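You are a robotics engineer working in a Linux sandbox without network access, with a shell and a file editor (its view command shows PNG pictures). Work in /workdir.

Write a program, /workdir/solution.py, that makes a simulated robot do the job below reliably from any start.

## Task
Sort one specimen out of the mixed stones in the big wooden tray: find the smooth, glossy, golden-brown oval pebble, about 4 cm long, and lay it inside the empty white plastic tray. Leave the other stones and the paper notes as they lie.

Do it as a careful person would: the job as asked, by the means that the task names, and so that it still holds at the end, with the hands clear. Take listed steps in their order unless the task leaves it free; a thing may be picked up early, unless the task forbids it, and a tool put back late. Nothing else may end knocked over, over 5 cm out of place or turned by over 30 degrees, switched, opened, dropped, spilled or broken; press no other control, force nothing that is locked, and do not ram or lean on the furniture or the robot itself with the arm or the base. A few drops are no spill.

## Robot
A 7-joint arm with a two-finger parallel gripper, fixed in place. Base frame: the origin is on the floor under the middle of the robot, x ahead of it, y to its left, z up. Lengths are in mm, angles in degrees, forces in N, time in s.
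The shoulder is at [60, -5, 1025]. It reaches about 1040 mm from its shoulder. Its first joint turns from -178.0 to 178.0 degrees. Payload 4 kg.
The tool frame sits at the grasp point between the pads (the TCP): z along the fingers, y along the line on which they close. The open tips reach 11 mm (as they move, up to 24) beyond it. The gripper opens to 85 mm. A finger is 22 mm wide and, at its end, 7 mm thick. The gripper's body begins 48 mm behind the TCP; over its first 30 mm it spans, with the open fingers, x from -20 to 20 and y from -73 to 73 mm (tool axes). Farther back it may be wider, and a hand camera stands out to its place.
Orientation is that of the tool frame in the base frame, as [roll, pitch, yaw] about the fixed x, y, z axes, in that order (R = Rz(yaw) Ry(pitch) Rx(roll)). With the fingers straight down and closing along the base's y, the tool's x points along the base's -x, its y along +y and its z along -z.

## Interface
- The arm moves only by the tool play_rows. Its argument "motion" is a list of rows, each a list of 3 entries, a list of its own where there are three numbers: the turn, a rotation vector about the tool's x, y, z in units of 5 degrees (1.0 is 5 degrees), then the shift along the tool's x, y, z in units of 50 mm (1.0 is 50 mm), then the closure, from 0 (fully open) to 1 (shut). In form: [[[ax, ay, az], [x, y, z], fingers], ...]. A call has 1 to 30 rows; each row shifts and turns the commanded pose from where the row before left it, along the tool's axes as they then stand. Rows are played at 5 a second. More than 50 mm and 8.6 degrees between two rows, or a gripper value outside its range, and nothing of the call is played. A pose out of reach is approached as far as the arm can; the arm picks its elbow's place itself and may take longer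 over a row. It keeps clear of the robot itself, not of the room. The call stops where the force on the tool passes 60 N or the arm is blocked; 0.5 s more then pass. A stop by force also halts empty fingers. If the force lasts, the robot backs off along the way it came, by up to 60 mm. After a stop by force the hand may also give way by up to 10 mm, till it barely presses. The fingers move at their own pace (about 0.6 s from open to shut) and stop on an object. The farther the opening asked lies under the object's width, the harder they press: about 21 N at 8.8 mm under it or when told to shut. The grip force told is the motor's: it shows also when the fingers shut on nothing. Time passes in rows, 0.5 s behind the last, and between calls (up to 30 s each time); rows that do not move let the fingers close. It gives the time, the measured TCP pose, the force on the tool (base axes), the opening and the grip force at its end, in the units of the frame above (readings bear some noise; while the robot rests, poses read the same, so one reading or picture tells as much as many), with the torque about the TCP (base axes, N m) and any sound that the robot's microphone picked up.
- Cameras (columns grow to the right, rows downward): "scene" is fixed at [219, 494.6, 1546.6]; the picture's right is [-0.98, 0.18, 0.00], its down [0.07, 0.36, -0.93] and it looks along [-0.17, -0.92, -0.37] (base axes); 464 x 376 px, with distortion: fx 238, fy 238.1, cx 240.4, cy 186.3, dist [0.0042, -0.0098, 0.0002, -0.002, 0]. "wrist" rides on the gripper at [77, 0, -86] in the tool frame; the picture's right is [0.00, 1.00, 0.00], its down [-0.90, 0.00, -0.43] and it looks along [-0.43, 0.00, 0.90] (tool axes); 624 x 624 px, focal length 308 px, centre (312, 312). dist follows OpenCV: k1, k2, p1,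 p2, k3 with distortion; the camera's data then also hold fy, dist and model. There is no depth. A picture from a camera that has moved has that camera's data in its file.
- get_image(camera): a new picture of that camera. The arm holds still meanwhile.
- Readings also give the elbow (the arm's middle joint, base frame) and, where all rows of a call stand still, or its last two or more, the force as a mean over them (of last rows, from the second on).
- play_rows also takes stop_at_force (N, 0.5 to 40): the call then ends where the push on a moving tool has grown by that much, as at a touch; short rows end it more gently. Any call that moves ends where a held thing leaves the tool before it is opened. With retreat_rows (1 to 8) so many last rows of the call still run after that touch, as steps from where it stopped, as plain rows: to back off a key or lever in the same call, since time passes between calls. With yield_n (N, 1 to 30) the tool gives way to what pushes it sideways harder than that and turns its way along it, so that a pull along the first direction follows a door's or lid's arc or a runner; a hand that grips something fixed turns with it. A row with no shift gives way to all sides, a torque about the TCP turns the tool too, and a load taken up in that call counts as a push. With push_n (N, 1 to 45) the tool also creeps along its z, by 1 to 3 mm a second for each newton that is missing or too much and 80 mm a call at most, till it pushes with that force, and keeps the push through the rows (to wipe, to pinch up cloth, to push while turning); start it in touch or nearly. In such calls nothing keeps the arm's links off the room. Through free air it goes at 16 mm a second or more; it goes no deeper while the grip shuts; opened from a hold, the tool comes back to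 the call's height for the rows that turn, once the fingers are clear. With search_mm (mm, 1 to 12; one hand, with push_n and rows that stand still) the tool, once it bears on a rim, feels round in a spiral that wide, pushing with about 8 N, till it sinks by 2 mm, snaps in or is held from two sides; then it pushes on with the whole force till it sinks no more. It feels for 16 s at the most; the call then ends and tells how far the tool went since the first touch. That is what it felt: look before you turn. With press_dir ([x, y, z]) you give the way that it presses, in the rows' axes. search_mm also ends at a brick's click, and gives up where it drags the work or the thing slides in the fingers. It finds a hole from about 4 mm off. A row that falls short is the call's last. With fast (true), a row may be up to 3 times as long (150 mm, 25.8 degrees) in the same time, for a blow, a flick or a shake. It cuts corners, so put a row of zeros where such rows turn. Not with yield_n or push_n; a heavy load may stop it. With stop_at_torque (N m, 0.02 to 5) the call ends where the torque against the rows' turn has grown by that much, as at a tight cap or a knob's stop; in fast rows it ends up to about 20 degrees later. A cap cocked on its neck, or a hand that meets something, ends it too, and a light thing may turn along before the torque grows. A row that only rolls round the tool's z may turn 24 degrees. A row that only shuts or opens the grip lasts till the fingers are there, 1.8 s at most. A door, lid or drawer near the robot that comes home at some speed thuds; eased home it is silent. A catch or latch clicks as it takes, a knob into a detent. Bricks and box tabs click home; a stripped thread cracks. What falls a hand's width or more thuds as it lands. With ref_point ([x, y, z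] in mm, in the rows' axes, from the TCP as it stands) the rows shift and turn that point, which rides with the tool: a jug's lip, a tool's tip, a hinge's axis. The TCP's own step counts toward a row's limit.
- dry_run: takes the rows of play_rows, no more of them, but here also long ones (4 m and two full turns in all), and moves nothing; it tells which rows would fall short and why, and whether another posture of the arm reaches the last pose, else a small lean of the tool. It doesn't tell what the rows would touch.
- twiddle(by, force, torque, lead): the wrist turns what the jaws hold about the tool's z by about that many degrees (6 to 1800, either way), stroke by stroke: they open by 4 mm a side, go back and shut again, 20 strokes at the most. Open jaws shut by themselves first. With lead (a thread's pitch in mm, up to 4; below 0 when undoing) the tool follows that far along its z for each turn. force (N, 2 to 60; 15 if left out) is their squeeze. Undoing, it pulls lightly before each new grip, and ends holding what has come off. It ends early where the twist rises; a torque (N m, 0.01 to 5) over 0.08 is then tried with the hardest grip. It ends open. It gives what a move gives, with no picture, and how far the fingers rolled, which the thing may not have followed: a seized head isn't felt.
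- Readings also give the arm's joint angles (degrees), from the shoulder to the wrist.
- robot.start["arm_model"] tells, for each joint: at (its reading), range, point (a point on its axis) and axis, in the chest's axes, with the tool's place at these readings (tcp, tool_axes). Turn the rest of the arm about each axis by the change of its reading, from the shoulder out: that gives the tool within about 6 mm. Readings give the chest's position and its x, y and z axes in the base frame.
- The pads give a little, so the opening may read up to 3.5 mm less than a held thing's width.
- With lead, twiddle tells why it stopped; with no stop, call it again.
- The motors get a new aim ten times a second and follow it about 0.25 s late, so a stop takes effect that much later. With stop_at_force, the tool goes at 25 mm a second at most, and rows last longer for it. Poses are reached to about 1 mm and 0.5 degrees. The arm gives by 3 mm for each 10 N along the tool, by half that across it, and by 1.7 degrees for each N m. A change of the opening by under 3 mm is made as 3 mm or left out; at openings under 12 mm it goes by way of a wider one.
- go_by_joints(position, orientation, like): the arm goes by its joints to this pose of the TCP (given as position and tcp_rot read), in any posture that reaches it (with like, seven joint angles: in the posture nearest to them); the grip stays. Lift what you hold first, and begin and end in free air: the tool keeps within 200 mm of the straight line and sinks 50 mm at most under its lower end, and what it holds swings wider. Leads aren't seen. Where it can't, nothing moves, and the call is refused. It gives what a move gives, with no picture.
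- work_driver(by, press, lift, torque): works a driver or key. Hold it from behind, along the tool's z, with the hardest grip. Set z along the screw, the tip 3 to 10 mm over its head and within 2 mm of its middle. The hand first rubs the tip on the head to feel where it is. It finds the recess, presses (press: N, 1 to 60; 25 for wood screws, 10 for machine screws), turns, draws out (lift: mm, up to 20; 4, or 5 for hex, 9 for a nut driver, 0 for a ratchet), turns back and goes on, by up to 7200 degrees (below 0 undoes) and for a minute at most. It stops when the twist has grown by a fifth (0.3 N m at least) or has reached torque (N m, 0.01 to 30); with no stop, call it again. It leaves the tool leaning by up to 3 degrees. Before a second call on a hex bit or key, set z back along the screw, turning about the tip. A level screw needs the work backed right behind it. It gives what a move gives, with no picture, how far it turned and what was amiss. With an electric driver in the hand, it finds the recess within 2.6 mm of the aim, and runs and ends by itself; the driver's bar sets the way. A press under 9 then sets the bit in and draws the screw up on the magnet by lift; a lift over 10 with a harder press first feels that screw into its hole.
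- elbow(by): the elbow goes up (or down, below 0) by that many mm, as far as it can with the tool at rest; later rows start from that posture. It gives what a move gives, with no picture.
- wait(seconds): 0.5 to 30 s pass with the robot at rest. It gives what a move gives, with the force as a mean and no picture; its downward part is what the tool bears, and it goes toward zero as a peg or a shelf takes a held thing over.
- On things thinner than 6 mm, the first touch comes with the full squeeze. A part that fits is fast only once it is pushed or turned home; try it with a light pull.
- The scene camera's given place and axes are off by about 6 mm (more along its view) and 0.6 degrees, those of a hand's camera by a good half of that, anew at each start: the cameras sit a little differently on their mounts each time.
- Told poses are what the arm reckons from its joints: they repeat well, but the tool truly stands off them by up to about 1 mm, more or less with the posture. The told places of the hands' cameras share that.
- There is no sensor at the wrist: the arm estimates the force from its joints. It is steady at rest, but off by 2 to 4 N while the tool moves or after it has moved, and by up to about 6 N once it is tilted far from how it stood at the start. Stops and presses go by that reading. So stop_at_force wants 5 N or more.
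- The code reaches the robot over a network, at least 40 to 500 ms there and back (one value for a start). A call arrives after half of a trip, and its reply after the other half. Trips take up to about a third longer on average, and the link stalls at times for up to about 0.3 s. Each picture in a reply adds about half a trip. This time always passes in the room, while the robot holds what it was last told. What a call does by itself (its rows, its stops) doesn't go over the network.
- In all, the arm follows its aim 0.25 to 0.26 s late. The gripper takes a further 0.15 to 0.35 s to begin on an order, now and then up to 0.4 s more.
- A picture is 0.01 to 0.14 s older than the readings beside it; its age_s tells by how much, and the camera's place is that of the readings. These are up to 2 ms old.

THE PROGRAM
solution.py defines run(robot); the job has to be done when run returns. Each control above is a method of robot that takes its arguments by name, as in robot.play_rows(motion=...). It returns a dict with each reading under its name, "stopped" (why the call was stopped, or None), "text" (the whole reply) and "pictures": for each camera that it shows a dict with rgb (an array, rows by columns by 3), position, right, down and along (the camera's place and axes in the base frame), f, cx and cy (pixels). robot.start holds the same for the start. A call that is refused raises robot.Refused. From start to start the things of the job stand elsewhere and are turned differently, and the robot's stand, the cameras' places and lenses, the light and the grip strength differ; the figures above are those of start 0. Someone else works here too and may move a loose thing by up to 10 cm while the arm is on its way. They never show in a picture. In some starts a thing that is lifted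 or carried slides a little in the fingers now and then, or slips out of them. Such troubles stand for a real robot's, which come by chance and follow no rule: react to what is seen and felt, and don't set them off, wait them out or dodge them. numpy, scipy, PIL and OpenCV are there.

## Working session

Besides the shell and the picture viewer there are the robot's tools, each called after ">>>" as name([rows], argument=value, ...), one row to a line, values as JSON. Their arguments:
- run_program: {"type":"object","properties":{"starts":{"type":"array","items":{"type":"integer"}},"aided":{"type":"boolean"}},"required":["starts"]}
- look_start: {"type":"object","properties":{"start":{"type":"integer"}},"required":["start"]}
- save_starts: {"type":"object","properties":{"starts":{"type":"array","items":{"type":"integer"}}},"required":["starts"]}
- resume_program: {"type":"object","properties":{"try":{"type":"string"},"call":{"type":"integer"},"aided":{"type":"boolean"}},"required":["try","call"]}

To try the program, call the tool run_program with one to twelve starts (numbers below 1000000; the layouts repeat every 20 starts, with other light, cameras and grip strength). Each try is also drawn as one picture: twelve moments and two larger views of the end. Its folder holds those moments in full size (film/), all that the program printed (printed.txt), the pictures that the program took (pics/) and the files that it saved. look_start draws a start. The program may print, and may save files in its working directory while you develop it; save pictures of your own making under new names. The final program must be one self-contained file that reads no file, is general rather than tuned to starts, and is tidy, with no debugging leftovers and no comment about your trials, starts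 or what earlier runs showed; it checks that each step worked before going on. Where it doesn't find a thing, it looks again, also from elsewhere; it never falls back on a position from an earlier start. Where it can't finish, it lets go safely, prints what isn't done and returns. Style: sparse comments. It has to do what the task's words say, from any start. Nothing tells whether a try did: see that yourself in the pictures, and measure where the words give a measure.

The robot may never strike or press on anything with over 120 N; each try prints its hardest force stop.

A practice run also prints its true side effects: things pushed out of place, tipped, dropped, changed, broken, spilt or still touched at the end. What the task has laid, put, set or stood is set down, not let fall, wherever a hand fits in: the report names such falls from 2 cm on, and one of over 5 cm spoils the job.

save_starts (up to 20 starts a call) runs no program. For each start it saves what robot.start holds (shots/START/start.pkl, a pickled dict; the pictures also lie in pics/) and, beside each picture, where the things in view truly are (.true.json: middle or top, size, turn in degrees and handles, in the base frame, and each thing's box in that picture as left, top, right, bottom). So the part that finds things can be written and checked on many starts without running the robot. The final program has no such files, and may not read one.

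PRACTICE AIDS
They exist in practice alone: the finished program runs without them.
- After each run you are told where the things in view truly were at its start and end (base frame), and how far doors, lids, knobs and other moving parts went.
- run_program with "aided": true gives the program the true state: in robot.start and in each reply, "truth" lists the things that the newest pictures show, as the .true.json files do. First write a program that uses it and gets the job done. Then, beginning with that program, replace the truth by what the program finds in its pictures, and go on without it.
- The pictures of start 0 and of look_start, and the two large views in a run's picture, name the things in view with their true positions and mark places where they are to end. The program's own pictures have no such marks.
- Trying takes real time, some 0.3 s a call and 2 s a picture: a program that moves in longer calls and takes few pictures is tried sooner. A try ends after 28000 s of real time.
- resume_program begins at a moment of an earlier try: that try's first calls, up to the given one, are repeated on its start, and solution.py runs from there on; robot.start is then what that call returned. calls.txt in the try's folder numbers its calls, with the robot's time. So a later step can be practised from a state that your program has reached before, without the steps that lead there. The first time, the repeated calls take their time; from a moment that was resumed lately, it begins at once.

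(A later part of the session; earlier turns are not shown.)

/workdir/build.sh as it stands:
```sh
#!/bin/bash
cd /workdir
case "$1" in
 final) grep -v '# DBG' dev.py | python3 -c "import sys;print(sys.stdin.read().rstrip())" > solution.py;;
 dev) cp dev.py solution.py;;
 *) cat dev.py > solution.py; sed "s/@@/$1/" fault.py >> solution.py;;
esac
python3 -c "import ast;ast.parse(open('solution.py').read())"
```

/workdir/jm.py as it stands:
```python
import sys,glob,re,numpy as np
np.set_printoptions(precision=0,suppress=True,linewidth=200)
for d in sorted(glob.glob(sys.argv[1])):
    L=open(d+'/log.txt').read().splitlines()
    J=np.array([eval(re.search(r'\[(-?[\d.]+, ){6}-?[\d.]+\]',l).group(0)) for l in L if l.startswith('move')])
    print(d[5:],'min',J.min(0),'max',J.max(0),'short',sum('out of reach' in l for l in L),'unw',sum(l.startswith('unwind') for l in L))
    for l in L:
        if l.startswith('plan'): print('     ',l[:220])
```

>>> run_program(starts=[300001,300004,300009,300010,300011,300012,300013,300014,300015,300016,300017,300019])

```text
start 300001: the program ran to its end; ended at 63 s after 34 calls; force stops 0; side effects: none; picture: runs/020_start300001/film.png
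truly, at the start (base frame, mm): tumbled carnelian middle [281.0, -723.0, 820.0], turned -180.0 degrees; wash tray top [301.0, -347.0, 804.0], turned -165.0 degrees; big amethyst cluster middle [127.0, -612.0, 829.0], turned -180.0 degrees; pale amethyst middle [109.0, -659.0, 829.0], turned 180.0 degrees; small bismuth bar middle [199.0, -603.0, 812.0], turned -180.0 degrees; pink amethyst note middle [129.0, -651.0, 808.0], its own corners [[151.0, -626.0, 808.0], [102.0, -633.0, 808.0], [107.0, -672.0, 808.0], [149.0, -677.0, 808.0]], 100% lying open; long dark amethyst middle [159.0, -655.0, 824.0], turned -180.0 degrees; bismuth crystal middle [206.0, -622.0, 816.0], turned 180.0 degrees; small dark amethyst middle [101.0, -683.0, 818.0], turned 180.0 degrees; porcelain streak plate middle [-70.0, -640.0, 803.0], turned -180.0 degrees; green bismuth note middle [220.0, -624.0, 808.0], its own corners [[243.0, -601.0, 809.0], [201.0, -596.0, 808.0], [193.0, -648.0, 808.0], [248.0, -646.0, 808.0]], 100% lying open; alabaster slab middle [220.0, -659.0, 814.0], turned 180.0 degrees; grey and purple jasper middle [122.0, -719.0, 822.0], turned 180.0 degrees; peach stilbite on basalt middle [282.0, -618.0, 820.0], turned -180.0 degrees; white plastic tray middle [301.0, -347.0, 812.0], turned -165.0 degrees; green magnesite note middle [231.0, -673.0, 808.0], its own corners [[253.0, -643.0, 809.0], [206.0, -650.0, 808.0], [198.0, -690.0, 808.0], [257.0, -699.0, 808.0]], 100% lying open
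truly, at the end (base frame, mm): tumbled carnelian middle [303.0, -352.0, 815.0], turned 178.0 degrees; wash tray top [301.0, -347.0, 804.0], turned -165.0 degrees; white plastic tray middle [301.0, -347.0, 812.0], turned -165.0 degrees; peach stilbite on basalt middle [282.0, -618.0, 820.0], turned -180.0 degrees; small bismuth bar middle [199.0, -603.0, 812.0], turned -180.0 degrees; green stilbite note middle [284.0, -612.0, 808.0], its own corners [[314.0, -590.0, 808.0], [256.0, -589.0, 808.0], [267.0, -641.0, 808.0], [305.0, -638.0, 808.0]], 100% lying open; red agate geode middle [355.0, -615.0, 819.0], turned 180.0 degrees; green bismuth note middle [220.0, -624.0, 808.0], its own corners [[243.0, -601.0, 809.0], [201.0, -596.0, 808.0], [193.0, -648.0, 808.0], [248.0, -646.0, 808.0]], 100% lying open; bismuth crystal middle [206.0, -622.0, 816.0], turned 180.0 degrees; narrow geode half middle [382.0, -626.0, 817.0], turned 180.0 degrees; big amethyst cluster middle [127.0, -612.0, 829.0], turned -180.0 degrees; dark blue dyed geode half middle [449.0, -611.0, 817.0], turned 180.0 degrees; alabaster slab middle [220.0, -659.0, 814.0], turned 180.0 degrees; blue agate slice middle [315.0, -664.0, 811.0], turned 180.0 degrees; long dark amethyst middle [159.0, -655.0, 824.0], turned -180.0 degrees; pink geodes note middle [453.0, -625.0, 808.0], its own corners [[476.0, -596.0, 808.0], [427.0, -604.0, 808.0], [427.0, -647.0, 808.0], [476.0, -655.0, 808.0]], 100% lying open
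The pebble lies in the white tray.

start 300004: the program ran to its end; ended at 65 s after 34 calls; force stops 0; side effects: none; picture: runs/020_start300004/film.png
truly, at the start (base frame, mm): tumbled carnelian middle [281.0, -724.0, 820.0], turned -180.0 degrees; wash tray top [277.0, -357.0, 804.0], turned 166.0 degrees; big amethyst cluster middle [127.0, -612.0, 829.0], turned -180.0 degrees; white plastic tray middle [277.0, -357.0, 812.0], turned 166.0 degrees; pale amethyst middle [109.0, -659.0, 829.0], turned 180.0 degrees; bismuth crystal middle [206.0, -622.0, 816.0], turned 180.0 degrees; long dark amethyst middle [159.0, -655.0, 824.0], turned 180.0 degrees; porcelain streak plate middle [-70.0, -640.0, 803.0], turned 180.0 degrees; green bismuth note middle [220.0, -624.0, 808.0], its own corners [[243.0, -601.0, 809.0], [201.0, -596.0, 808.0], [193.0, -648.0, 808.0], [247.0, -646.0, 808.0]], 100% lying open; alabaster slab middle [220.0, -659.0, 814.0], turned 180.0 degrees; peach stilbite on basalt middle [282.0, -619.0, 820.0], turned 180.0 degrees; green stilbite note middle [284.0, -612.0, 808.0], its own corners [[314.0, -591.0, 808.0], [256.0, -589.0, 808.0], [266.0, -641.0, 808.0], [305.0, -638.0, 808.0]], 100% lying open; grey and purple jasper middle [121.0, -719.0, 822.0], turned 180.0 degrees; green magnesite note middle [231.0, -673.0, 808.0], its own corners [[252.0, -644.0, 809.0], [206.0, -650.0, 808.0], [198.0, -690.0, 808.0], [257.0, -700.0, 808.0]], 100% lying open
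truly, at the end (base frame, mm): tumbled carnelian middle [275.0, -356.0, 815.0], turned 180.0 degrees; wash tray top [277.0, -357.0, 804.0], turned 166.0 degrees; white plastic tray middle [277.0, -357.0, 812.0], turned 166.0 degrees; big amethyst cluster middle [127.0, -612.0, 829.0], turned -180.0 degrees; long dark amethyst middle [159.0, -655.0, 824.0], turned 180.0 degrees; wide pink geode half middle [381.0, -672.0, 822.0], turned 180.0 degrees; pale amethyst middle [109.0, -659.0, 829.0], turned 180.0 degrees; green agate note middle [316.0, -689.0, 810.0], its own corners [[333.0, -658.0, 808.0], [292.0, -666.0, 808.0], [277.0, -703.0, 808.0], [341.0, -711.0, 819.0]], 100% lying open
The pebble lies in the white tray.

start 300009: the program ran to its end; ended at 60 s after 34 calls; force stops 0; side effects: none; picture: runs/020_start300009/film.png
truly, at the start (base frame, mm): tumbled carnelian middle [281.0, -724.0, 820.0], turned -180.0 degrees; wash tray top [402.0, -432.0, 804.0], turned -13.0 degrees; white plastic tray middle [402.0, -432.0, 812.0], turned -13.0 degrees; peach stilbite on basalt middle [282.0, -619.0, 820.0], turned 180.0 degrees; green stilbite note middle [284.0, -612.0, 808.0], its own corners [[314.0, -591.0, 808.0], [256.0, -589.0, 808.0], [266.0, -641.0, 808.0], [305.0, -638.0, 808.0]], 100% lying open; bismuth crystal middle [206.0, -622.0, 816.0], turned 180.0 degrees; green bismuth note middle [220.0, -624.0, 808.0], its own corners [[243.0, -601.0, 809.0], [201.0, -596.0, 808.0], [193.0, -648.0, 808.0], [247.0, -646.0, 808.0]], 100% lying open; big amethyst cluster middle [127.0, -612.0, 829.0], turned -180.0 degrees; red agate geode middle [355.0, -615.0, 819.0], turned 180.0 degrees; alabaster slab middle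 [220.0, -659.0, 814.0], turned 180.0 degrees; long dark amethyst middle [159.0, -655.0, 824.0], turned 180.0 degrees; narrow geode half middle [382.0, -626.0, 817.0], turned 180.0 degrees; green magnesite note middle [231.0, -673.0, 808.0], its own corners [[252.0, -644.0, 809.0], [206.0, -650.0, 808.0], [198.0, -690.0, 808.0], [257.0, -700.0, 808.0]], 100% lying open; pale amethyst middle [109.0, -659.0, 829.0], turned 180.0 degrees; blue agate slice middle [315.0, -665.0, 811.0], turned 180.0 degrees; white magnesite slab middle [224.0, -683.0, 815.0], turned 180.0 degrees
truly, at the end (base frame, mm): tumbled carnelian middle [406.0, -428.0, 815.0], turned 180.0 degrees; wash tray top [402.0, -432.0, 804.0], turned -13.0 degrees; white plastic tray middle [402.0, -432.0, 812.0], turned -13.0 degrees; red agate geode middle [355.0, -615.0, 819.0], turned 180.0 degrees; peach stilbite on basalt middle [282.0, -619.0, 820.0], turned 180.0 degrees; green stilbite note middle [284.0, -612.0, 808.0], its own corners [[314.0, -591.0, 808.0], [256.0, -589.0, 808.0], [266.0, -641.0, 808.0], [305.0, -638.0, 808.0]], 100% lying open; narrow geode half middle [382.0, -626.0, 817.0], turned 180.0 degrees; dark blue dyed geode half middle [449.0, -612.0, 817.0], turned 180.0 degrees; pink geodes note middle [453.0, -626.0, 808.0], its own corners [[476.0, -596.0, 808.0], [427.0, -604.0, 808.0], [426.0, -647.0, 808.0], [476.0, -655.0, 808.0]], 100% lying open; green bismuth note middle [220.0, -624.0, 808.0], its own corners [[243.0, -601.0, 809.0], [201.0, -596.0, 808.0], [193.0, -648.0, 808.0], [247.0, -646.0, 808.0]], 100% lying open; bismuth crystal middle [206.0, -622.0, 816.0], turned 180.0 degrees; teal dyed geode half middle [472.0, -637.0, 817.0], turned 180.0 degrees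; small grey geode half middle [419.0, -654.0, 816.0], turned 180.0 degrees; wide pink geode half middle [381.0, -672.0, 822.0], turned 180.0 degrees; blue agate slice middle [315.0, -665.0, 811.0], turned 180.0 degrees; big amethyst cluster middle [127.0, -612.0, 829.0], turned -180.0 degrees
The pebble lies in the white tray.

start 300010: the program ran to its end; ended at 61 s after 34 calls; force stops 0; side effects: none; picture: runs/020_start300010/film.png
truly, at the start (base frame, mm): tumbled carnelian middle [281.0, -723.0, 820.0], turned -180.0 degrees; wash tray top [281.0, -405.0, 804.0], turned -133.0 degrees; white plastic tray middle [281.0, -405.0, 812.0], turned -133.0 degrees; big amethyst cluster middle [127.0, -612.0, 829.0], turned -180.0 degrees; pale amethyst middle [109.0, -659.0, 829.0], turned 180.0 degrees; bismuth crystal middle [206.0, -622.0, 816.0], turned 180.0 degrees; long dark amethyst middle [159.0, -655.0, 824.0], turned -180.0 degrees; green bismuth note middle [220.0, -624.0, 808.0], its own corners [[243.0, -601.0, 809.0], [201.0, -596.0, 808.0], [193.0, -648.0, 808.0], [248.0, -646.0, 808.0]], 100% lying open; small dark amethyst middle [101.0, -683.0, 818.0], turned 180.0 degrees
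truly, at the end (base frame, mm): tumbled carnelian middle [281.0, -409.0, 815.0], turned 180.0 degrees; wash tray top [281.0, -405.0, 804.0], turned -133.0 degrees; white plastic tray middle [281.0, -405.0, 812.0], turned -133.0 degrees; peach stilbite on basalt middle [282.0, -618.0, 820.0], turned -180.0 degrees; green stilbite note middle [284.0, -612.0, 808.0], its own corners [[314.0, -590.0, 808.0], [256.0, -589.0, 808.0], [267.0, -641.0, 808.0], [305.0, -638.0, 808.0]], 100% lying open; bismuth crystal middle [206.0, -622.0, 816.0], turned 180.0 degrees; green bismuth note middle [220.0, -624.0, 808.0], its own corners [[243.0, -601.0, 809.0], [201.0, -596.0, 808.0], [193.0, -648.0, 808.0], [248.0, -646.0, 808.0]], 100% lying open; red agate geode middle [355.0, -615.0, 819.0], turned 180.0 degrees; big amethyst cluster middle [127.0, -612.0, 829.0], turned -180.0 degrees; narrow geode half middle [382.0, -626.0, 817.0], turned 180.0 degrees; alabaster slab middle [220.0, -659.0, 814.0], turned 180.0 degrees; long dark amethyst middle [159.0, -655.0, 824.0], turned -180.0 degrees; dark blue dyed geode half middle [449.0, -611.0, 817.0], turned 180.0 degrees; blue agate slice middle [315.0, -664.0, 811.0], turned 180.0 degrees; green magnesite note middle [231.0, -673.0, 808.0], its own corners [[253.0, -643.0, 809.0], [206.0, -650.0, 808.0], [198.0, -690.0, 808.0], [257.0, -699.0, 808.0]], 100% lying open; pale amethyst middle [109.0, -659.0, 829.0], turned 180.0 degrees
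The pebble lies in the white tray.

start 300011: the program ran to its end; ended at 61 s after 34 calls; force stops 0; side effects: none; picture: runs/020_start300011/film.png
truly, at the start (base frame, mm): tumbled carnelian middle [231.0, -724.0, 820.0], turned -180.0 degrees; wash tray top [346.0, -452.0, 804.0], turned -168.0 degrees; white plastic tray middle [346.0, -452.0, 812.0], turned -168.0 degrees; red agate geode middle [305.0, -615.0, 819.0], turned 180.0 degrees; peach stilbite on basalt middle [232.0, -619.0, 820.0], turned 180.0 degrees; green stilbite note middle [234.0, -612.0, 808.0], its own corners [[264.0, -591.0, 808.0], [206.0, -589.0, 808.0], [216.0, -641.0, 808.0], [255.0, -638.0, 808.0]], 100% lying open; narrow geode half middle [332.0, -626.0, 817.0], turned 180.0 degrees; dark blue dyed geode half middle [399.0, -612.0, 817.0], turned 180.0 degrees; green bismuth note middle [170.0, -624.0, 808.0], its own corners [[193.0, -601.0, 809.0], [151.0, -596.0, 808.0], [143.0, -648.0, 808.0], [197.0, -646.0, 808.0]], 100% lying open; bismuth crystal middle [156.0, -622.0, 816.0], turned 180.0 degrees; pink geodes note middle [403.0, -626.0, 808.0], its own corners [[426.0, -596.0, 808.0], [377.0, -604.0, 808.0], [376.0, -647.0, 808.0], [426.0, -655.0, 808.0]], 100% lying open; small grey geode half middle [369.0, -654.0, 816.0], turned 180.0 degrees; blue agate slice middle [265.0, -665.0, 811.0], turned 180.0 degrees; wide pink geode half middle [331.0, -672.0, 822.0], turned 180.0 degrees; teal dyed geode half middle [422.0, -637.0, 817.0], turned 180.0 degrees; alabaster slab middle [170.0, -659.0, 814.0], turned 180.0 degrees
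truly, at the end (base frame, mm): tumbled carnelian middle [346.0, -457.0, 815.0], turned -180.0 degrees; wash tray top [346.0, -452.0, 804.0], turned -168.0 degrees; white plastic tray middle [346.0, -452.0, 812.0], turned -168.0 degrees; red agate geode middle [305.0, -615.0, 819.0], turned 180.0 degrees; peach stilbite on basalt middle [232.0, -619.0, 820.0], turned 180.0 degrees; narrow geode half middle [332.0, -626.0, 817.0], turned 180.0 degrees; dark blue dyed geode half middle [399.0, -612.0, 817.0], turned 180.0 degrees; green stilbite note middle [234.0, -612.0, 808.0], its own corners [[264.0, -591.0, 808.0], [206.0, -589.0, 808.0], [216.0, -641.0, 808.0], [255.0, -638.0, 808.0]], 100% lying open; pink geodes note middle [403.0, -626.0, 808.0], its own corners [[426.0, -596.0, 808.0], [377.0, -604.0, 808.0], [376.0, -647.0, 808.0], [426.0, -655.0, 808.0]], 100% lying open; green bismuth note middle [170.0, -624.0, 808.0], its own corners [[193.0, -601.0, 809.0], [151.0, -596.0, 808.0], [143.0, -648.0, 808.0], [197.0, -646.0, 808.0]], 100% lying open; small grey geode half middle [369.0, -654.0, 816.0], turned 180.0 degrees; bismuth crystal middle [156.0, -622.0, 816.0], turned 180.0 degrees; wide pink geode half middle [331.0, -672.0, 822.0], turned 180.0 degrees; blue agate slice middle [265.0, -665.0, 811.0], turned 180.0 degrees; alabaster slab middle [170.0, -659.0, 814.0], turned 180.0 degrees; big amethyst cluster middle [77.0, -612.0, 829.0], turned -180.0 degrees
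The pebble lies in the white tray.

start 300012: the program ran to its end; ended at 52 s after 34 calls; force stops 0; side effects: none; picture: runs/020_start300012/film.png
truly, at the start (base frame, mm): tumbled carnelian middle [231.0, -773.0, 820.0], turned -180.0 degrees; wash tray top [1.0, -450.0, 804.0], turned -90.0 degrees; white plastic tray middle [1.0, -450.0, 812.0], turned -90.0 degrees
truly, at the end (base frame, mm): tumbled carnelian middle [5.0, -450.0, 815.0], turned -180.0 degrees; wash tray top [1.0, -450.0, 804.0], turned -90.0 degrees; white plastic tray middle [1.0, -450.0, 812.0], turned -90.0 degrees; big amethyst cluster middle [77.0, -662.0, 829.0], turned -180.0 degrees; pale amethyst middle [59.0, -709.0, 829.0], turned 180.0 degrees; bismuth crystal middle [156.0, -672.0, 816.0], turned 180.0 degrees; pink amethyst note middle [79.0, -701.0, 808.0], its own corners [[101.0, -676.0, 808.0], [52.0, -683.0, 808.0], [57.0, -722.0, 808.0], [99.0, -727.0, 808.0]], 100% lying open; long dark amethyst middle [109.0, -705.0, 824.0], turned -180.0 degrees; green bismuth note middle [170.0, -674.0, 808.0], its own corners [[193.0, -651.0, 809.0], [151.0, -646.0, 808.0], [143.0, -698.0, 808.0], [198.0, -696.0, 808.0]], 100% lying open; porcelain streak plate middle [-120.0, -690.0, 803.0], turned -180.0 degrees; small dark amethyst middle [51.0, -733.0, 818.0], turned 180.0 degrees; peach stilbite on basalt middle [232.0, -668.0, 820.0], turned -180.0 degrees; alabaster slab middle [170.0, -709.0, 814.0], turned 180.0 degrees; green stilbite note middle [234.0, -662.0, 808.0], its own corners [[264.0, -640.0, 808.0], [206.0, -639.0, 808.0], [217.0, -691.0, 808.0], [255.0, -688.0, 808.0]], 100% lying open; green magnesite note middle [181.0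, -723.0, 808.0], its own corners [[203.0, -693.0, 809.0], [156.0, -700.0, 808.0], [148.0, -740.0, 808.0], [207.0, -749.0, 808.0]], 100% lying open; grey and purple jasper middle [72.0, -769.0, 822.0], turned 180.0 degrees
The pebble lies in the white tray.

start 300013: the program ran to its end; ended at 54 s after 34 calls; force stops 0; side effects: none; picture: runs/020_start300013/film.png
truly, at the start (base frame, mm): tumbled carnelian middle [281.0, -773.0, 820.0], turned -180.0 degrees; wash tray top [430.0, -447.0, 804.0], turned -80.0 degrees; white plastic tray middle [430.0, -447.0, 812.0], turned -80.0 degrees
truly, at the end (base frame, mm): tumbled carnelian middle [431.0, -448.0, 815.0], turned -180.0 degrees; wash tray top [430.0, -447.0, 804.0], turned -80.0 degrees; white plastic tray middle [430.0, -447.0, 812.0], turned -80.0 degrees; red agate geode middle [355.0, -665.0, 819.0], turned 180.0 degrees; dark blue dyed geode half middle [449.0, -661.0, 817.0], turned 180.0 degrees; narrow geode half middle [382.0, -676.0, 817.0], turned 180.0 degrees; peach stilbite on basalt middle [282.0, -668.0, 820.0], turned -180.0 degrees; green stilbite note middle [284.0, -662.0, 808.0], its own corners [[314.0, -640.0, 808.0], [256.0, -639.0, 808.0], [267.0, -691.0, 808.0], [305.0, -688.0, 808.0]], 100% lying open; pink geodes note middle [453.0, -675.0, 808.0], its own corners [[476.0, -646.0, 808.0], [427.0, -654.0, 808.0], [427.0, -697.0, 808.0], [476.0, -705.0, 808.0]], 100% lying open; teal dyed geode half middle [472.0, -687.0, 817.0], turned -180.0 degrees; green bismuth note middle [220.0, -674.0, 808.0], its own corners [[243.0, -651.0, 809.0], [201.0, -646.0, 808.0], [193.0, -698.0, 808.0], [248.0, -696.0, 808.0]], 100% lying open;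 small grey geode half middle [419.0, -704.0, 816.0], turned -180.0 degrees; bismuth crystal middle [206.0, -672.0, 816.0], turned 180.0 degrees; round desert rose middle [560.0, -655.0, 827.0], turned -180.0 degrees; wide pink geode half middle [381.0, -722.0, 822.0], turned 180.0 degrees; blue agate slice middle [315.0, -715.0, 811.0], turned 179.0 degrees
The pebble lies in the white tray.

start 300014: the program ran to its end; ended at 63 s after 34 calls; force stops 0; side effects: none; picture: runs/020_start300014/film.png
truly, at the start (base frame, mm): tumbled carnelian middle [331.0, -774.0, 820.0], turned -180.0 degrees; wash tray top [411.0, -443.0, 804.0], turned 155.0 degrees; big amethyst cluster middle [177.0, -662.0, 829.0], turned -180.0 degrees; pale amethyst middle [159.0, -709.0, 829.0], turned 180.0 degrees; bismuth crystal middle [256.0, -672.0, 816.0], turned 180.0 degrees; long dark amethyst middle [209.0, -705.0, 824.0], turned 180.0 degrees; green bismuth note middle [270.0, -674.0, 808.0], its own corners [[293.0, -651.0, 809.0], [251.0, -646.0, 808.0], [243.0, -698.0, 808.0], [297.0, -696.0, 808.0]], 100% lying open; white plastic tray middle [411.0, -443.0, 812.0], turned 155.0 degrees; peach stilbite on basalt middle [332.0, -669.0, 820.0], turned 180.0 degrees; alabaster slab middle [270.0, -709.0, 814.0], turned 180.0 degrees; green stilbite note middle [334.0, -662.0, 808.0], its own corners [[364.0, -641.0, 808.0], [306.0, -639.0, 808.0], [316.0, -691.0, 808.0], [355.0, -688.0, 808.0]], 100% lying open; porcelain streak plate middle [-20.0, -690.0, 803.0], turned 180.0 degrees; green magnesite note middle [281.0, -723.0, 808.0], its own corners [[302.0, -694.0, 809.0], [256.0, -700.0, 808.0], [248.0, -740.0, 808.0], [307.0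, -750.0, 808.0]], 100% lying open; white magnesite slab middle [274.0, -733.0, 815.0], turned 180.0 degrees; grey and purple jasper middle [171.0, -769.0, 822.0], turned 180.0 degrees; long pink dolomite middle [243.0, -768.0, 816.0], turned 180.0 degrees
truly, at the end (base frame, mm): tumbled carnelian middle [411.0, -442.0, 815.0], turned 174.0 degrees; wash tray top [411.0, -443.0, 804.0], turned 155.0 degrees; white plastic tray middle [411.0, -443.0, 812.0], turned 155.0 degrees; peach stilbite on basalt middle [332.0, -669.0, 820.0], turned 180.0 degrees; green stilbite note middle [334.0, -662.0, 808.0], its own corners [[364.0, -641.0, 808.0], [306.0, -639.0, 808.0], [316.0, -691.0, 808.0], [355.0, -688.0, 808.0]], 100% lying open; red agate geode middle [405.0, -665.0, 819.0], turned 180.0 degrees; green bismuth note middle [270.0, -674.0, 808.0], its own corners [[293.0, -651.0, 809.0], [251.0, -646.0, 808.0], [243.0, -698.0, 808.0], [297.0, -696.0, 808.0]], 100% lying open; bismuth crystal middle [256.0, -672.0, 816.0], turned 180.0 degrees; narrow geode half middle [432.0, -676.0, 817.0], turned 180.0 degrees; big amethyst cluster middle [177.0, -662.0, 829.0], turned -180.0 degrees; alabaster slab middle [270.0, -709.0, 814.0], turned 180.0 degrees; blue agate slice middle [365.0, -715.0, 811.0], turned 180.0 degrees; wide pink geode half middle [431.0, -722.0, 822.0], turned 180.0 degrees; long dark amethyst middle [209.0, -705.0, 824.0], turned 180.0 degrees; green magnesite note middle [281.0, -723.0, 808.0], its own corners [[302.0, -694.0, 809.0], [256.0, -700.0, 808.0], [248.0, -740.0, 808.0], [307.0, -750.0, 808.0]], 100% lying open; white magnesite slab middle [274.0, -733.0, 815.0], turned 180.0 degrees
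The pebble lies in the white tray.

start 300015: the program ran to its end; ended at 59 s after 34 calls; force stops 0; side effects: none; picture: runs/020_start300015/film.png
truly, at the start (base frame, mm): tumbled carnelian middle [231.0, -773.0, 820.0], turned -180.0 degrees; wash tray top [146.0, -496.0, 804.0], turned -14.0 degrees
truly, at the end (base frame, mm): tumbled carnelian middle [146.0, -496.0, 815.0], turned 176.0 degrees; wash tray top [146.0, -497.0, 804.0], turned -14.0 degrees; white plastic tray middle [146.0, -497.0, 812.0], turned -14.0 degrees; small bismuth bar middle [149.0, -653.0, 812.0], turned -180.0 degrees; big amethyst cluster middle [77.0, -662.0, 829.0], turned -180.0 degrees; bismuth crystal middle [156.0, -672.0, 816.0], turned 180.0 degrees; green bismuth note middle [170.0, -674.0, 808.0], its own corners [[193.0, -651.0, 809.0], [151.0, -646.0, 808.0], [143.0, -698.0, 808.0], [198.0, -696.0, 808.0]], 100% lying open; peach stilbite on basalt middle [232.0, -668.0, 820.0], turned -180.0 degrees; green stilbite note middle [234.0, -662.0, 808.0], its own corners [[264.0, -640.0, 808.0], [206.0, -639.0, 808.0], [217.0, -691.0, 808.0], [255.0, -688.0, 808.0]], 100% lying open; long dark amethyst middle [109.0, -705.0, 824.0], turned -180.0 degrees; pale amethyst middle [59.0, -709.0, 829.0], turned 180.0 degrees; alabaster slab middle [170.0, -709.0, 814.0], turned 180.0 degrees; red agate geode middle [305.0, -665.0, 819.0], turned 180.0 degrees; green magnesite note middle [181.0, -723.0, 808.0], its own corners [[203.0, -693.0, 809.0], [156.0, -700.0, 808.0], [148.0, -740.0, 808.0], [207.0, -749.0, 808.0]], 100% lying open; white magnesite slab middle [175.0, -733.0, 815.0], turned 180.0 degrees; narrow geode half middle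 [332.0, -676.0, 817.0], turned 180.0 degrees
The pebble lies in the white tray.

start 300016: the program ran to its end; ended at 63 s after 34 calls; force stops 0; side effects: none; picture: runs/020_start300016/film.png
truly, at the start (base frame, mm): tumbled carnelian middle [331.0, -674.0, 820.0], turned -180.0 degrees; wash tray top [172.0, -391.0, 804.0], turned 76.0 degrees; white plastic tray middle [172.0, -391.0, 812.0], turned 76.0 degrees; big amethyst cluster middle [177.0, -562.0, 829.0], turned -180.0 degrees; pale amethyst middle [159.0, -609.0, 829.0], turned 180.0 degrees; bismuth crystal middle [256.0, -572.0, 816.0], turned 180.0 degrees; long dark amethyst middle [209.0, -605.0, 824.0], turned 180.0 degrees; green bismuth note middle [270.0, -574.0, 808.0], its own corners [[293.0, -551.0, 809.0], [251.0, -546.0, 808.0], [243.0, -598.0, 808.0], [297.0, -596.0, 808.0]], 100% lying open; peach stilbite on basalt middle [332.0, -569.0, 820.0], turned 180.0 degrees; small dark amethyst middle [150.0, -633.0, 818.0], turned 180.0 degrees; alabaster slab middle [270.0, -609.0, 814.0], turned 180.0 degrees; green stilbite note middle [334.0, -562.0, 808.0], its own corners [[364.0, -541.0, 808.0], [306.0, -539.0, 808.0], [316.0, -591.0, 808.0], [355.0, -588.0, 808.0]], 100% lying open
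truly, at the end (base frame, mm): tumbled carnelian middle [178.0, -396.0, 815.0], turned 174.0 degrees; wash tray top [172.0, -391.0, 804.0], turned 76.0 degrees; white plastic tray middle [172.0, -391.0, 812.0], turned 76.0 degrees; big amethyst cluster middle [177.0, -562.0, 829.0], turned -180.0 degrees; small bismuth bar middle [249.0, -553.0, 812.0], turned 180.0 degrees; pale amethyst middle [159.0, -609.0, 829.0], turned 180.0 degrees; long dark amethyst middle [209.0, -605.0, 824.0], turned 180.0 degrees; white magnesite slab middle [274.0, -633.0, 815.0], turned 180.0 degrees; grey and purple jasper middle [171.0, -669.0, 822.0], turned 180.0 degrees; porcelain streak plate middle [-20.0, -590.0, 803.0], turned 180.0 degrees; long pink dolomite middle [243.0, -668.0, 816.0], turned 180.0 degrees; green agate note middle [365.0, -641.0, 810.0], its own corners [[381.0, -609.0, 808.0], [339.0, -619.0, 808.0], [327.0, -657.0, 808.0], [391.0, -661.0, 819.0]], 100% lying open; orange baryte cluster middle [263.0, -703.0, 826.0], turned 180.0 degrees; red banded jasper middle [172.0, -723.0, 823.0], turned 180.0 degrees; wide pink geode half middle [431.0, -622.0, 822.0], turned 180.0 degrees; mauve lepidolite cluster middle [223.0, -728.0, 821.0], turned 180.0 degrees
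The pebble lies in the white tray.

start 300017: the program ran to its end; ended at 63 s after 34 calls; force stops 0; side effects: none; picture: runs/020_start300017/film.png
truly, at the start (base frame, mm): wash tray top [472.0, -436.0, 804.0], turned -88.0 degrees; white plastic tray middle [472.0, -436.0, 812.0], turned -88.0 degrees
truly, at the end (base frame, mm): tumbled carnelian middle [475.0, -435.0, 815.0], turned 178.0 degrees; wash tray top [472.0, -436.0, 804.0], turned -88.0 degrees; white plastic tray middle [472.0, -436.0, 812.0], turned -88.0 degrees; red agate geode middle [405.0, -665.0, 819.0], turned 180.0 degrees; peach stilbite on basalt middle [332.0, -669.0, 820.0], turned 180.0 degrees; green stilbite note middle [334.0, -662.0, 808.0], its own corners [[364.0, -641.0, 808.0], [306.0, -639.0, 808.0], [316.0, -691.0, 808.0], [355.0, -688.0, 808.0]], 100% lying open; dark blue dyed geode half middle [499.0, -662.0, 817.0], turned 180.0 degrees; narrow geode half middle [432.0, -676.0, 817.0], turned 180.0 degrees; green bismuth note middle [270.0, -674.0, 808.0], its own corners [[293.0, -651.0, 809.0], [251.0, -646.0, 808.0], [243.0, -698.0, 808.0], [297.0, -696.0, 808.0]], 100% lying open; pink geodes note middle [503.0, -676.0, 808.0], its own corners [[526.0, -646.0, 808.0], [477.0, -654.0, 808.0], [476.0, -697.0, 808.0], [526.0, -705.0, 808.0]], 100% lying open; teal dyed geode half middle [522.0, -687.0, 817.0], turned 180.0 degrees; small grey geode half middle [469.0, -704.0, 816.0], turned 180.0 degrees; wide pink geode half middle [431.0, -722.0, 822.0], turned 180.0 degrees; blue agate slice middle [365.0, -715.0, 811.0], turned 180.0 degrees; green magnesite note middle [281.0, -723.0, 808.0], its own corners [[302.0, -694.0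, 809.0], [256.0, -700.0, 808.0], [248.0, -740.0, 808.0], [307.0, -750.0, 808.0]], 100% lying open; green agate note middle [366.0, -739.0, 810.0], its own corners [[383.0, -708.0, 808.0], [342.0, -716.0, 808.0], [327.0, -753.0, 808.0], [391.0, -761.0, 819.0]], 100% lying open
The pebble lies in the white tray.

start 300019: the program ran to its end; ended at 58 s after 34 calls; force stops 0; side effects: none; picture: runs/020_start300019/film.png
truly, at the start (base frame, mm): tumbled carnelian middle [281.0, -724.0, 820.0], turned -180.0 degrees; wash tray top [60.0, -350.0, 804.0], turned 166.0 degrees; dark blue dyed geode half middle [449.0, -612.0, 817.0], turned 180.0 degrees; round desert rose middle [560.0, -605.0, 827.0], turned -180.0 degrees; red agate geode middle [355.0, -615.0, 819.0], turned 180.0 degrees; pink geodes note middle [453.0, -626.0, 808.0], its own corners [[476.0, -596.0, 808.0], [427.0, -604.0, 808.0], [426.0, -647.0, 808.0], [476.0, -655.0, 808.0]], 100% lying open; narrow geode half middle [382.0, -626.0, 817.0], turned 180.0 degrees; teal dyed geode half middle [472.0, -637.0, 817.0], turned 180.0 degrees; gypsum fan middle [544.0, -634.0, 823.0], turned 180.0 degrees; small gypsum fan middle [515.0, -643.0, 820.0], turned 180.0 degrees; curled pink heart note middle [606.0, -615.0, 816.0], its own corners [[611.0, -594.0, 836.0], [586.0, -594.0, 808.0], [594.0, -640.0, 808.0], [612.0, -640.0, 828.0]], 62% lying open; small grey geode half middle [419.0, -654.0, 816.0], turned 180.0 degrees; peach stilbite on basalt middle [282.0, -619.0, 820.0], turned 180.0 degrees; green stilbite note middle [284.0, -612.0, 808.0], its own corners [[314.0, -591.0, 808.0], [256.0, -589.0, 808.0], [266.0, -641.0, 808.0], [305.0, -638.0, 808.0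]], 100% lying open; wide pink geode half middle [381.0, -672.0, 822.0], turned 180.0 degrees; brown chalcedony nodule middle [493.0, -678.0, 822.0], turned 180.0 degrees
truly, at the end (base frame, mm): tumbled carnelian middle [66.0, -354.0, 815.0], turned 180.0 degrees; wash tray top [60.0, -350.0, 804.0], turned 166.0 degrees; white plastic tray middle [60.0, -350.0, 812.0], turned 166.0 degrees; big amethyst cluster middle [127.0, -612.0, 829.0], turned -180.0 degrees; pale amethyst middle [109.0, -659.0, 829.0], turned 180.0 degrees; bismuth crystal middle [206.0, -622.0, 816.0], turned 180.0 degrees; long dark amethyst middle [159.0, -655.0, 824.0], turned 180.0 degrees; green bismuth note middle [220.0, -624.0, 808.0], its own corners [[243.0, -601.0, 809.0], [201.0, -596.0, 808.0], [193.0, -648.0, 808.0], [247.0, -646.0, 808.0]], 100% lying open; porcelain streak plate middle [-70.0, -640.0, 803.0], turned 180.0 degrees; small dark amethyst middle [100.0, -683.0, 818.0], turned 180.0 degrees; peach stilbite on basalt middle [282.0, -619.0, 820.0], turned 180.0 degrees; alabaster slab middle [220.0, -659.0, 814.0], turned 180.0 degrees; green stilbite note middle [284.0, -612.0, 808.0], its own corners [[314.0, -591.0, 808.0], [256.0, -589.0, 808.0], [266.0, -641.0, 808.0], [305.0, -638.0, 808.0]], 100% lying open; green magnesite note middle [231.0, -673.0, 808.0], its own corners [[252.0, -644.0, 809.0], [206.0, -650.0, 808.0], [198.0, -690.0, 808.0], [257.0, -700.0, 808.0]], 100% lying open; grey and purple jasper middle [121.0, -719.0, 822.0], turned 180.0 degrees; white magnesite slab middle [224.0, -683.0, 815.0], turned 180.0 degrees
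The pebble lies in the white tray.
```

```bash
cd /workdir && python3 jm.py 'runs/020_*'; for d in runs/020_*; do echo $d $(grep -h '^grip\|^carry\|^set\|^down' $d/log.txt | sed 's/Tray(centre=array//g; s/stopped in row.*got/STOP/' | cut -c1-120 | tr '\n' '|'); done | cut -c1-400
```

```text
020_start300001 min [-105.   10.  -43.   19.    3.   15.  -57.] max [-59.  69.   1. 118.  25.  90.  29.] short 0 unw 0
      plan [ 281.1 -722.   818.8] 0 {'cost': 2.2, 'turn': -7.5, 'lean': 9.0, 'roll': 3.0, 'side': 0.0, 'raised': 0.0, 'depth': 6.4, 'offx': 1.2, 'intr': -1.8, 'brush': 0.2, 'width': 36.3}
020_start300004 min [-106.   11.  -41.   17.    3.   14.  -55.] max [-57.  69.   6. 120.  21.  90.  31.] short 0 unw 0
      plan [ 280.1 -723.9  817.9] 0 {'cost': 2.5, 'turn': -7.5, 'lean': 9.0, 'roll': 3.0, 'side': 0.0, 'raised': 0.0, 'depth': 6.3, 'offx': 1.2, 'intr': -1.1, 'brush': 0.3, 'width': 36.1}
020_start300009 min [-104.   10.  -38.   18.    1.   14.  -53.] max [-54.  69.   8. 103.  18.  90.  33.] short 0 unw 0
      plan [ 280.9 -723.8  818.9] 0 {'cost': 2.3, 'turn': -7.5, 'lean': 9.0, 'roll': 3.0, 'side': 0.0, 'raised': 0.0, 'depth': 6.3, 'offx': 1.2, 'intr': -1.2, 'brush': 0.2, 'width': 36.1}
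020_start300010 min [-105.   10.  -39.   18.    3.   14.  -53.] max [-56.  69.   8. 112.  18.  90.  32.] short 0 unw 0
      plan [ 281.5 -722.3  819.2] 0 {'cost': 2.3, 'turn': -7.5, 'lean': 9.0, 'roll': 3.0, 'side': 0.0, 'raised': 0.0, 'depth': 6.3, 'offx': 1.2, 'intr': -2.0, 'brush': 0.2, 'width': 36.5}
020_start300011 min [-108.   10.  -37.   17.    3.   13.  -51.] max [-58.  71.  11. 101.  22.  91.  80.] short 0 unw 0
      plan [ 230.5 -722.6  820. ] 0 {'cost': 1.8, 'turn': 82.5, 'lean': 0.0, 'roll': -6.0, 'side': 0.0, 'raised': 0.0, 'depth': 7.1, 'offx': 0.9, 'intr': -1.4, 'brush': 0.1, 'width': 29.0}
020_start300012 min [-118.   10.  -27.   17.   -9.   17.  -46.] max [-58.  70.  16. 117.   8.  90.  42.] short 0 unw 0
      plan [ 232.6 -773.6  817.9] 0 {'cost': 3.1, 'turn': 7.5, 'lean': 15.0, 'roll': 0.0, 'side': 0.0, 'raised': 0.0, 'depth': 6.6, 'offx': 2.2, 'intr': -2.2, 'brush': 0.7, 'width': 35.5}
020_start300013 min [-96.   9. -26.  19.  -0.  15. -44.] max [-39.  69.  16. 106.  11.  90.  39.] short 0 unw 0
      plan [ 282.3 -774.2  818.5] 0 {'cost': 3.1, 'turn': 0.0, 'lean': 18.0, 'roll': 0.0, 'side': 0.0, 'raised': 0.0, 'depth': 6.2, 'offx': 1.9, 'intr': -1.6, 'brush': 0.6, 'width': 36.1}
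020_start300014 min [-95.  10. -37.  18.   3.  16. -51.] max [-48.  70.   3. 105.  27.  90.  33.] short 0 unw 0
      plan [ 330.5 -774.5  818.5] 0 {'cost': 3.5, 'turn': 0.0, 'lean': 21.0, 'roll': 0.0, 'side': 0.0, 'raised': 0.0, 'depth': 5.5, 'offx': 2.2, 'intr': -1.4, 'brush': 0.5, 'width': 35.5}
020_start300015 min [-102.    9.  -28.   17.   -1.   16.  -46.] max [-58.  70.  16. 111.   9.  90.  40.] short 0 unw 0
      plan [ 230.7 -773.   817.6] 0 {'cost': 2.7, 'turn': 7.5, 'lean': 15.0, 'roll': 0.0, 'side': 0.0, 'raised': 0.0, 'depth': 6.5, 'offx': 2.4, 'intr': -2.1, 'brush': 0.3, 'width': 35.7}
020_start300016 min [-105.   10.  -36.   18.    1.   16.  -52.] max [-46.  71.  15. 113.  14.  93.  69.] short 0 unw 0
      plan [ 331.2 -672.8  818.3] 0 {'cost': 1.3, 'turn': 60.0, 'lean': 6.0, 'roll': 0.0, 'side': 0.0, 'raised': 0.0, 'depth': 7.8, 'offx': 1.1, 'intr': -1.7, 'brush': 0.1, 'width': 29.3}
020_start300017 min [-84.   9.  -3.  19. -26.  17. -33.] max [-18.  70.  36. 107.  -4.  91.  51.] short 0 unw 0
      plan [ 333.4 -773.4  821.3] 0 {'cost': 3.1, 'turn': 0.0, 'lean': 21.0, 'roll': 0.0, 'side': 0.0, 'raised': 0.0, 'depth': 5.6, 'offx': 2.2, 'intr': -2.2, 'brush': 0.3, 'width': 35.4}
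020_start300019 min [-112.   10.  -16.   18.  -17.   14.  -37.] max [-44.  70.  31. 126.  -1.  90. 104.] short 0 unw 0
      plan [ 281.4 -722.2  818.2] 0 {'cost': 2.5, 'turn': 60.0, 'lean': 12.0, 'roll': -3.0, 'side': 0.0, 'raised': 0.0, 'depth': 5.8, 'offx': 1.7, 'intr': -1.5, 'brush': 0.0, 'width': 29.6}
runs/020_start300001 down [ 279.6 -719.2 834.7] [ 0.7 1.1 -1.4] None|grip 36.8 28.8 36.301867024705025|carry ([ 305.1, -354.5, 825. ]), yaw=18) ([ 299.1, -344.5, 825. ]), yaw=12) 36.4|set [ 301.5 -346.1 830.4] [-0.2 0.2 -0.9] STOP 36.4|
runs/020_start300004 down [ 278.5 -721.1 833.8] [-0.1 0.3 0.6] None|grip 36.8 29.7 36.113303746699415|carry ([ 274., -355., 825.]), yaw=168) ([ 276., -357., 825.]), yaw=168) 36.8|set [ 273.5 -353.3 831.9] [-0.6 -0.3 -1.5] STOP 36.8|
runs/020_start300009 down [ 279.5 -721.5 834.8] [0.1 0.3 0.7] None|grip 36.8 34.7 36.08157120001542|carry ([ 408.8, -422.5, 825. ]), yaw=168) ([ 402.8, -432.5, 825. ]), yaw=168) 36.8|set [ 404.8 -425.6 832. ] [ 0.2 -0.3 -1.1] STOP 36.8|
runs/020_start300010 down [ 279.7 -719.2 835.1] [ 0.1 -0.3 0.2] None|grip 36.8 35.5 36.48943635030646|carry ([ 281.9, -408.1, 825. ]), yaw=48) ([ 279.9, -406.1, 825. ]), yaw=48) 36.8|set [ 279.6 -405.2 832.2] [-0.2 0.5 -0.5] STOP 36.4|
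runs/020_start300011 down [ 230.5 -720.8 835.9] [0.7 0.6 0.5] None|grip 30.1 22.9 29.03102628791576|carry ([ 347.8, -459.4, 825. ]), yaw=12) ([ 345.8, -453.4, 825. ]), yaw=12) 30.1|set [ 347.4 -454. 832. ] [-0.3 -0.2 0.4] STOP 30.1|
runs/020_start300012 down [ 230.8 -768.9 833.3] [-0.1 -0.3 0.4] None|grip 35.9 40.6 35.48528014024439|carry ([ 6. , -448.8, 825. ]), yaw=90) ([ 4. , -450.8, 825. ]), yaw=90) 35.9|set [ 3.6 -446.3 831.6] [ 0.1 0.5 -1.6] STOP 35.9|
runs/020_start300013 down [ 281. -768.6 834.1] [-0.6 0.2 0.3] None|grip 36.4 30.8 36.055246610541985|carry ([ 435.3, -448.6, 825. ]), yaw=102) ([ 429.3, -446.6, 825. ]), yaw=102) 36.4|set [ 430.2 -442.5 831.5] [-0. -0.1 -1.3] STOP 36.4|
runs/020_start300014 down [ 328.3 -768.4 834.3] [1.3 0.2 0.3] None|grip 36.1 31.6 35.467792458326514|carry ([ 409.6, -443.4, 825. ]), yaw=156) ([ 411.6, -445.4, 825. ]), yaw=156) 35.7|set [ 409.8 -438.3 832.3] [ 0.3 0.2 -0.3] STOP 35.7|
runs/020_start300015 down [ 228.8 -768.6 833. ] [-0.4 -0. -0.2] None|grip 36.0 39.9 35.703186766928326|carry ([ 146.7, -494.2, 825. ]), yaw=168) ([ 144.7, -496.2, 825. ]), yaw=168) 35.6|set [ 144.7 -491.4 831.9] [ 0.3 -0.6 -1.3] STOP 35.6|
runs/020_start300016 down [ 328.7 -672.7 833.1] [ 0. 0.4 -0.7] None|grip 29.5 25.7 29.340639382423085|carry ([ 173.1, -392.8, 825. ]), yaw=78) ([ 183.1, -394.8, 825. ]), yaw=72) 28.3|set [ 176.7 -393.1 830.1] [-0.3 -0.1 0.3] STOP 28.3|
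runs/020_start300017 down [ 331.2 -768. 837.1] [-0.3 -0. 0. ] None|grip 36.5 24.8 35.37394855531328|carry ([ 477.3, -433. , 825. ]), yaw=90) ([ 475.3, -435. , 825. ]), yaw=90) 35.9|set [ 473.9 -428.6 832.1] [ 0.6 -0.1 0.3] STOP 35.5|
runs/020_start300019 down [ 277.8 -720.9 834.9] [ 0.7 -0.5 0.2] None|grip 29.6 34.4 29.644515156281113|carry ([ 71.2, -354. , 825. ]), yaw=162) ([ 61.2, -352. , 825. ]), yaw=168) 29.6|set [ 63.6 -351.9 832.7] [ 0.4 0.1 -0.8] STOP 29.6|
```

```bash
cd /workdir && cat fault.py && ./build.sh "slip 3 0.8"
```

```text
FAULT = "@@"
_run = run
class Faulty:
    def __init__(s, robot):
        s.r, s.start, s.held, s.done, s.n = robot, robot.start, False, False, 0
    def __getattr__(s, k): return getattr(s.r, k)
    def get_image(s, **k):
        o = s.r.get_image(**k)
        for t in o.get('truth') or []:
            if t['name'] == 'tumbled carnelian': log('   truth', t.get('centre'))
        return o
    def play_rows(s, motion, **k):
        if s.held and not s.done and FAULT.startswith('slip'):
            s.n += 1
            _, call, share = FAULT.split()
            if s.n == int(call):
                s.done = True
                cut = max(1, int(len(motion) * float(share)))
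                o = s.r.play_rows(motion=motion[:cut], **k)
                z = [0, 0, 0]
                s.r.play_rows(motion=[[z, z, 1 - (o['finger_gap'] + 8) / 85]])
                o = s.r.play_rows(motion=[[z, z, 1.0]])
                log('FAULT slip at', o['position'], o['finger_gap'])
                o['stopped'] = 'the held thing left the tool'
                return o
        o = s.r.play_rows(motion=motion, **k)
        s.held = motion[-1][2] == 1.0 and 17 < o['finger_gap'] < 43
        return o
def run(robot):
    f = Faulty(robot)
    if FAULT.startswith('shift'):
        _, dt, dp = FAULT.split()
        ft, fp, seen = Job.find_tray, Job.find_pebble, set()
        def find_tray(self, hint):
            t = ft(self, hint)
            if 't' not in seen:
                seen.add('t'); t = t._replace(centre=t.centre + float(dt) * heading(t.yaw * 7.3)); log('FAULT tray', t)
            return t
        def find_pebble(self, hint):
            p, v = fp(self, hint)
            if 'p' not in seen:
                seen.add('p'); d = float(dp) * heading(p.centre[0] * 1000 % 360); p = p._replace(centre=p.centre + d); log('FAULT pebble', d)
                for x in v: x.pos = x.pos + d
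            return p, v
        Job.find_tray, Job.find_pebble = find_tray, find_pebble
    _run(f)
```

>>> run_program(starts=[19,5], aided=true)

```text
start 19: the program ran to its end; ended at 103 s after 57 calls; force stops 0; side effects: none; picture: runs/021_start19/film.png
truly, at the start (base frame, mm): tumbled carnelian middle [281.0, -724.0, 820.0], turned -180.0 degrees; wash tray top [60.0, -350.0, 804.0], turned 166.0 degrees; white plastic tray middle [60.0, -350.0, 812.0], turned 166.0 degrees; big amethyst cluster middle [127.0, -612.0, 829.0], turned -180.0 degrees; pale amethyst middle [109.0, -659.0, 829.0], turned 180.0 degrees; bismuth crystal middle [206.0, -622.0, 816.0], turned 180.0 degrees; long dark amethyst middle [159.0, -655.0, 824.0], turned 180.0 degrees; green bismuth note middle [220.0, -624.0, 808.0], its own corners [[243.0, -601.0, 809.0], [201.0, -596.0, 808.0], [193.0, -648.0, 808.0], [247.0, -646.0, 808.0]], 100% lying open; small dark amethyst middle [100.0, -683.0, 818.0], turned 180.0 degrees; porcelain streak plate middle [-70.0, -640.0, 803.0], turned 180.0 degrees; peach stilbite on basalt middle [282.0, -619.0, 820.0], turned 180.0 degrees; alabaster slab middle [220.0, -659.0, 814.0], turned 180.0 degrees
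truly, at the end (base frame, mm): tumbled carnelian middle [58.0, -348.0, 815.0], turned 12.0 degrees; wash tray top [59.0, -346.0, 804.0], turned 164.0 degrees; white plastic tray middle [59.0, -346.0, 812.0], turned 164.0 degrees; big amethyst cluster middle [127.0, -612.0, 829.0], turned -180.0 degrees; pale amethyst middle [109.0, -659.0, 829.0], turned 180.0 degrees; bismuth crystal middle [206.0, -622.0, 816.0], turned 180.0 degrees; long dark amethyst middle [159.0, -655.0, 824.0], turned 180.0 degrees; green bismuth note middle [220.0, -624.0, 808.0], its own corners [[243.0, -601.0, 809.0], [201.0, -596.0, 808.0], [193.0, -648.0, 808.0], [247.0, -646.0, 808.0]], 100% lying open; porcelain streak plate middle [-70.0, -640.0, 803.0], turned 180.0 degrees; small dark amethyst middle [100.0, -683.0, 818.0], turned 180.0 degrees; peach stilbite on basalt middle [282.0, -619.0, 820.0], turned 180.0 degrees; alabaster slab middle [220.0, -659.0, 814.0], turned 180.0 degrees; green stilbite note middle [284.0, -612.0, 808.0], its own corners [[314.0, -591.0, 808.0], [256.0, -589.0, 808.0], [266.0, -641.0, 808.0], [305.0, -638.0, 808.0]], 100% lying open; green magnesite note middle [231.0, -673.0, 808.0], its own corners [[252.0, -644.0, 809.0], [206.0, -650.0, 808.0], [198.0, -690.0, 808.0], [257.0, -700.0, 808.0]], 100% lying open; grey and purple jasper middle [121.0, -719.0, 822.0], turned 180.0 degrees; white magnesite slab middle [224.0, -683.0, 815.0], turned 180.0 degrees
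The pebble lies in the white tray.

start 5: the program ran to its end; ended at 201 s after 94 calls; force stops 0; side effects: carnelian on the floor; picture: runs/021_start5/film.png
truly, at the start (base frame, mm): tumbled carnelian middle [231.0, -723.0, 820.0], turned -180.0 degrees; wash tray top [365.0, -386.0, 804.0], turned -25.0 degrees; white plastic tray middle [365.0, -386.0, 812.0], turned -25.0 degrees; peach stilbite on basalt middle [232.0, -618.0, 820.0], turned -180.0 degrees; green stilbite note middle [234.0, -612.0, 808.0], its own corners [[264.0, -590.0, 808.0], [206.0, -589.0, 808.0], [217.0, -641.0, 808.0], [255.0, -638.0, 808.0]], 100% lying open; red agate geode middle [305.0, -615.0, 819.0], turned 180.0 degrees; bismuth crystal middle [156.0, -622.0, 816.0], turned 180.0 degrees; green bismuth note middle [170.0, -624.0, 808.0], its own corners [[193.0, -601.0, 809.0], [151.0, -596.0, 808.0], [143.0, -648.0, 808.0], [198.0, -646.0, 808.0]], 100% lying open; big amethyst cluster middle [77.0, -612.0, 829.0], turned -180.0 degrees; narrow geode half middle [332.0, -626.0, 817.0], turned 180.0 degrees; alabaster slab middle [170.0, -659.0, 814.0], turned 180.0 degrees; dark blue dyed geode half middle [399.0, -611.0, 817.0], turned 180.0 degrees; long dark amethyst middle [109.0, -655.0, 824.0], turned -180.0 degrees; blue agate slice middle [265.0, -664.0, 811.0], turned -180.0 degrees; green magnesite note middle [181.0, -673.0, 808.0], its own corners [[203.0, -643.0, 809.0], [156.0, -650.0, 808.0], [148.0, -690.0, 808.0], [207.0, -699.0, 808.0]], 100% lying open; wide pink geode half middle [331.0, -672.0, 822.0], turned 180.0 degrees
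truly, at the end (base frame, mm): wash tray top [366.0, -384.0, 804.0], turned -26.0 degrees; nail brush middle [-460.0, -610.0, 817.0], turned -170.0 degrees; steel pin magnet middle [-240.0, -640.0, 813.0], turned -180.0 degrees; microfibre cloth middle [-601.0, -431.0, 803.0], its own corners [[-431.0, -265.0, 803.0], [-755.0, -263.0, 804.0], [-763.0, -586.0, 803.0], [-440.0, -588.0, 805.0]], 100% lying open; porcelain streak plate middle [-120.0, -640.0, 803.0], turned -180.0 degrees
Not done, the pebble is not known to lie in the white tray: the pebble was not found within reach
```

```bash
cd /workdir && grep -v '^move' runs/021_start5/log.txt | cut -c1-220 | head -50; python3 jm.py 'runs/021_*' | grep -v plan
```

```text
tray Tray(centre=array([ 359.4, -383.5,  825. ]), yaw=156) Tray(centre=array([ 359.4, -387.5,  825. ]), yaw=156)
   truth [231.0, -723.0, 820.0]
   truth [231.0, -723.0, 820.0]
   truth [231.0, -723.0, 820.0]
   truth [231.0, -723.0, 820.0]
   truth [231.0, -723.0, 820.0]
measure [ 224.7 -724.5  817. ] [ 229.8 -723.6  819.6] 0.4967097064612036 [1.1 1.1 1.1 1.1] [-1.7 -1.9 -1.3 -0.1 -0.3  0.1]
plan [ 230.  -723.3  818.6] 0 {'cost': 2.0, 'turn': 82.5, 'lean': 3.0, 'roll': -6.0, 'side': 0.0, 'raised': 0.0, 'depth': 6.5, 'offx': 0.9, 'intr': -1.1, 'brush': 0.1, 'width': 29.5}
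   truth [231.0, -723.0, 820.0]
hover [-0.2 -0.3  0.5] [(np.float32(0.89), array([-2., -1.,  0.]))]
down [ 227.8 -722.1  835.1] [-0.4 -0.2  0.7] None
grip 30.0 19.9 29.493390881912195
FAULT slip at [310.8, -452.6, 919.7] 0.0
measure [ 261.5 -333.   817. ] [ 253.6 -357.1  811.5] 1.1205668581204682 [0.6 0.6] [-2.2 -1.6 -0.6 -0.1 -0.3  0.1]
measure [ 153.8 -947.7  817. ] [ 213.4 -965.7  835.6] 0.8904943243361638 [0.7 0.6 0.8] [-1.5 -2.1 -0.5 -0.1 -0.3  0.1]
021_start19 min [-131.   10.  -40.   18.    0.   13. -109.] max [-57.  69.   6. 127.  21.  90.  42.] short 0 unw 0
021_start5 min [-131.    8.  -48.   18.  -26.   16.  -87.] max [  6.  71.  57. 130.  37.  90.  80.] short 0 unw 0
```

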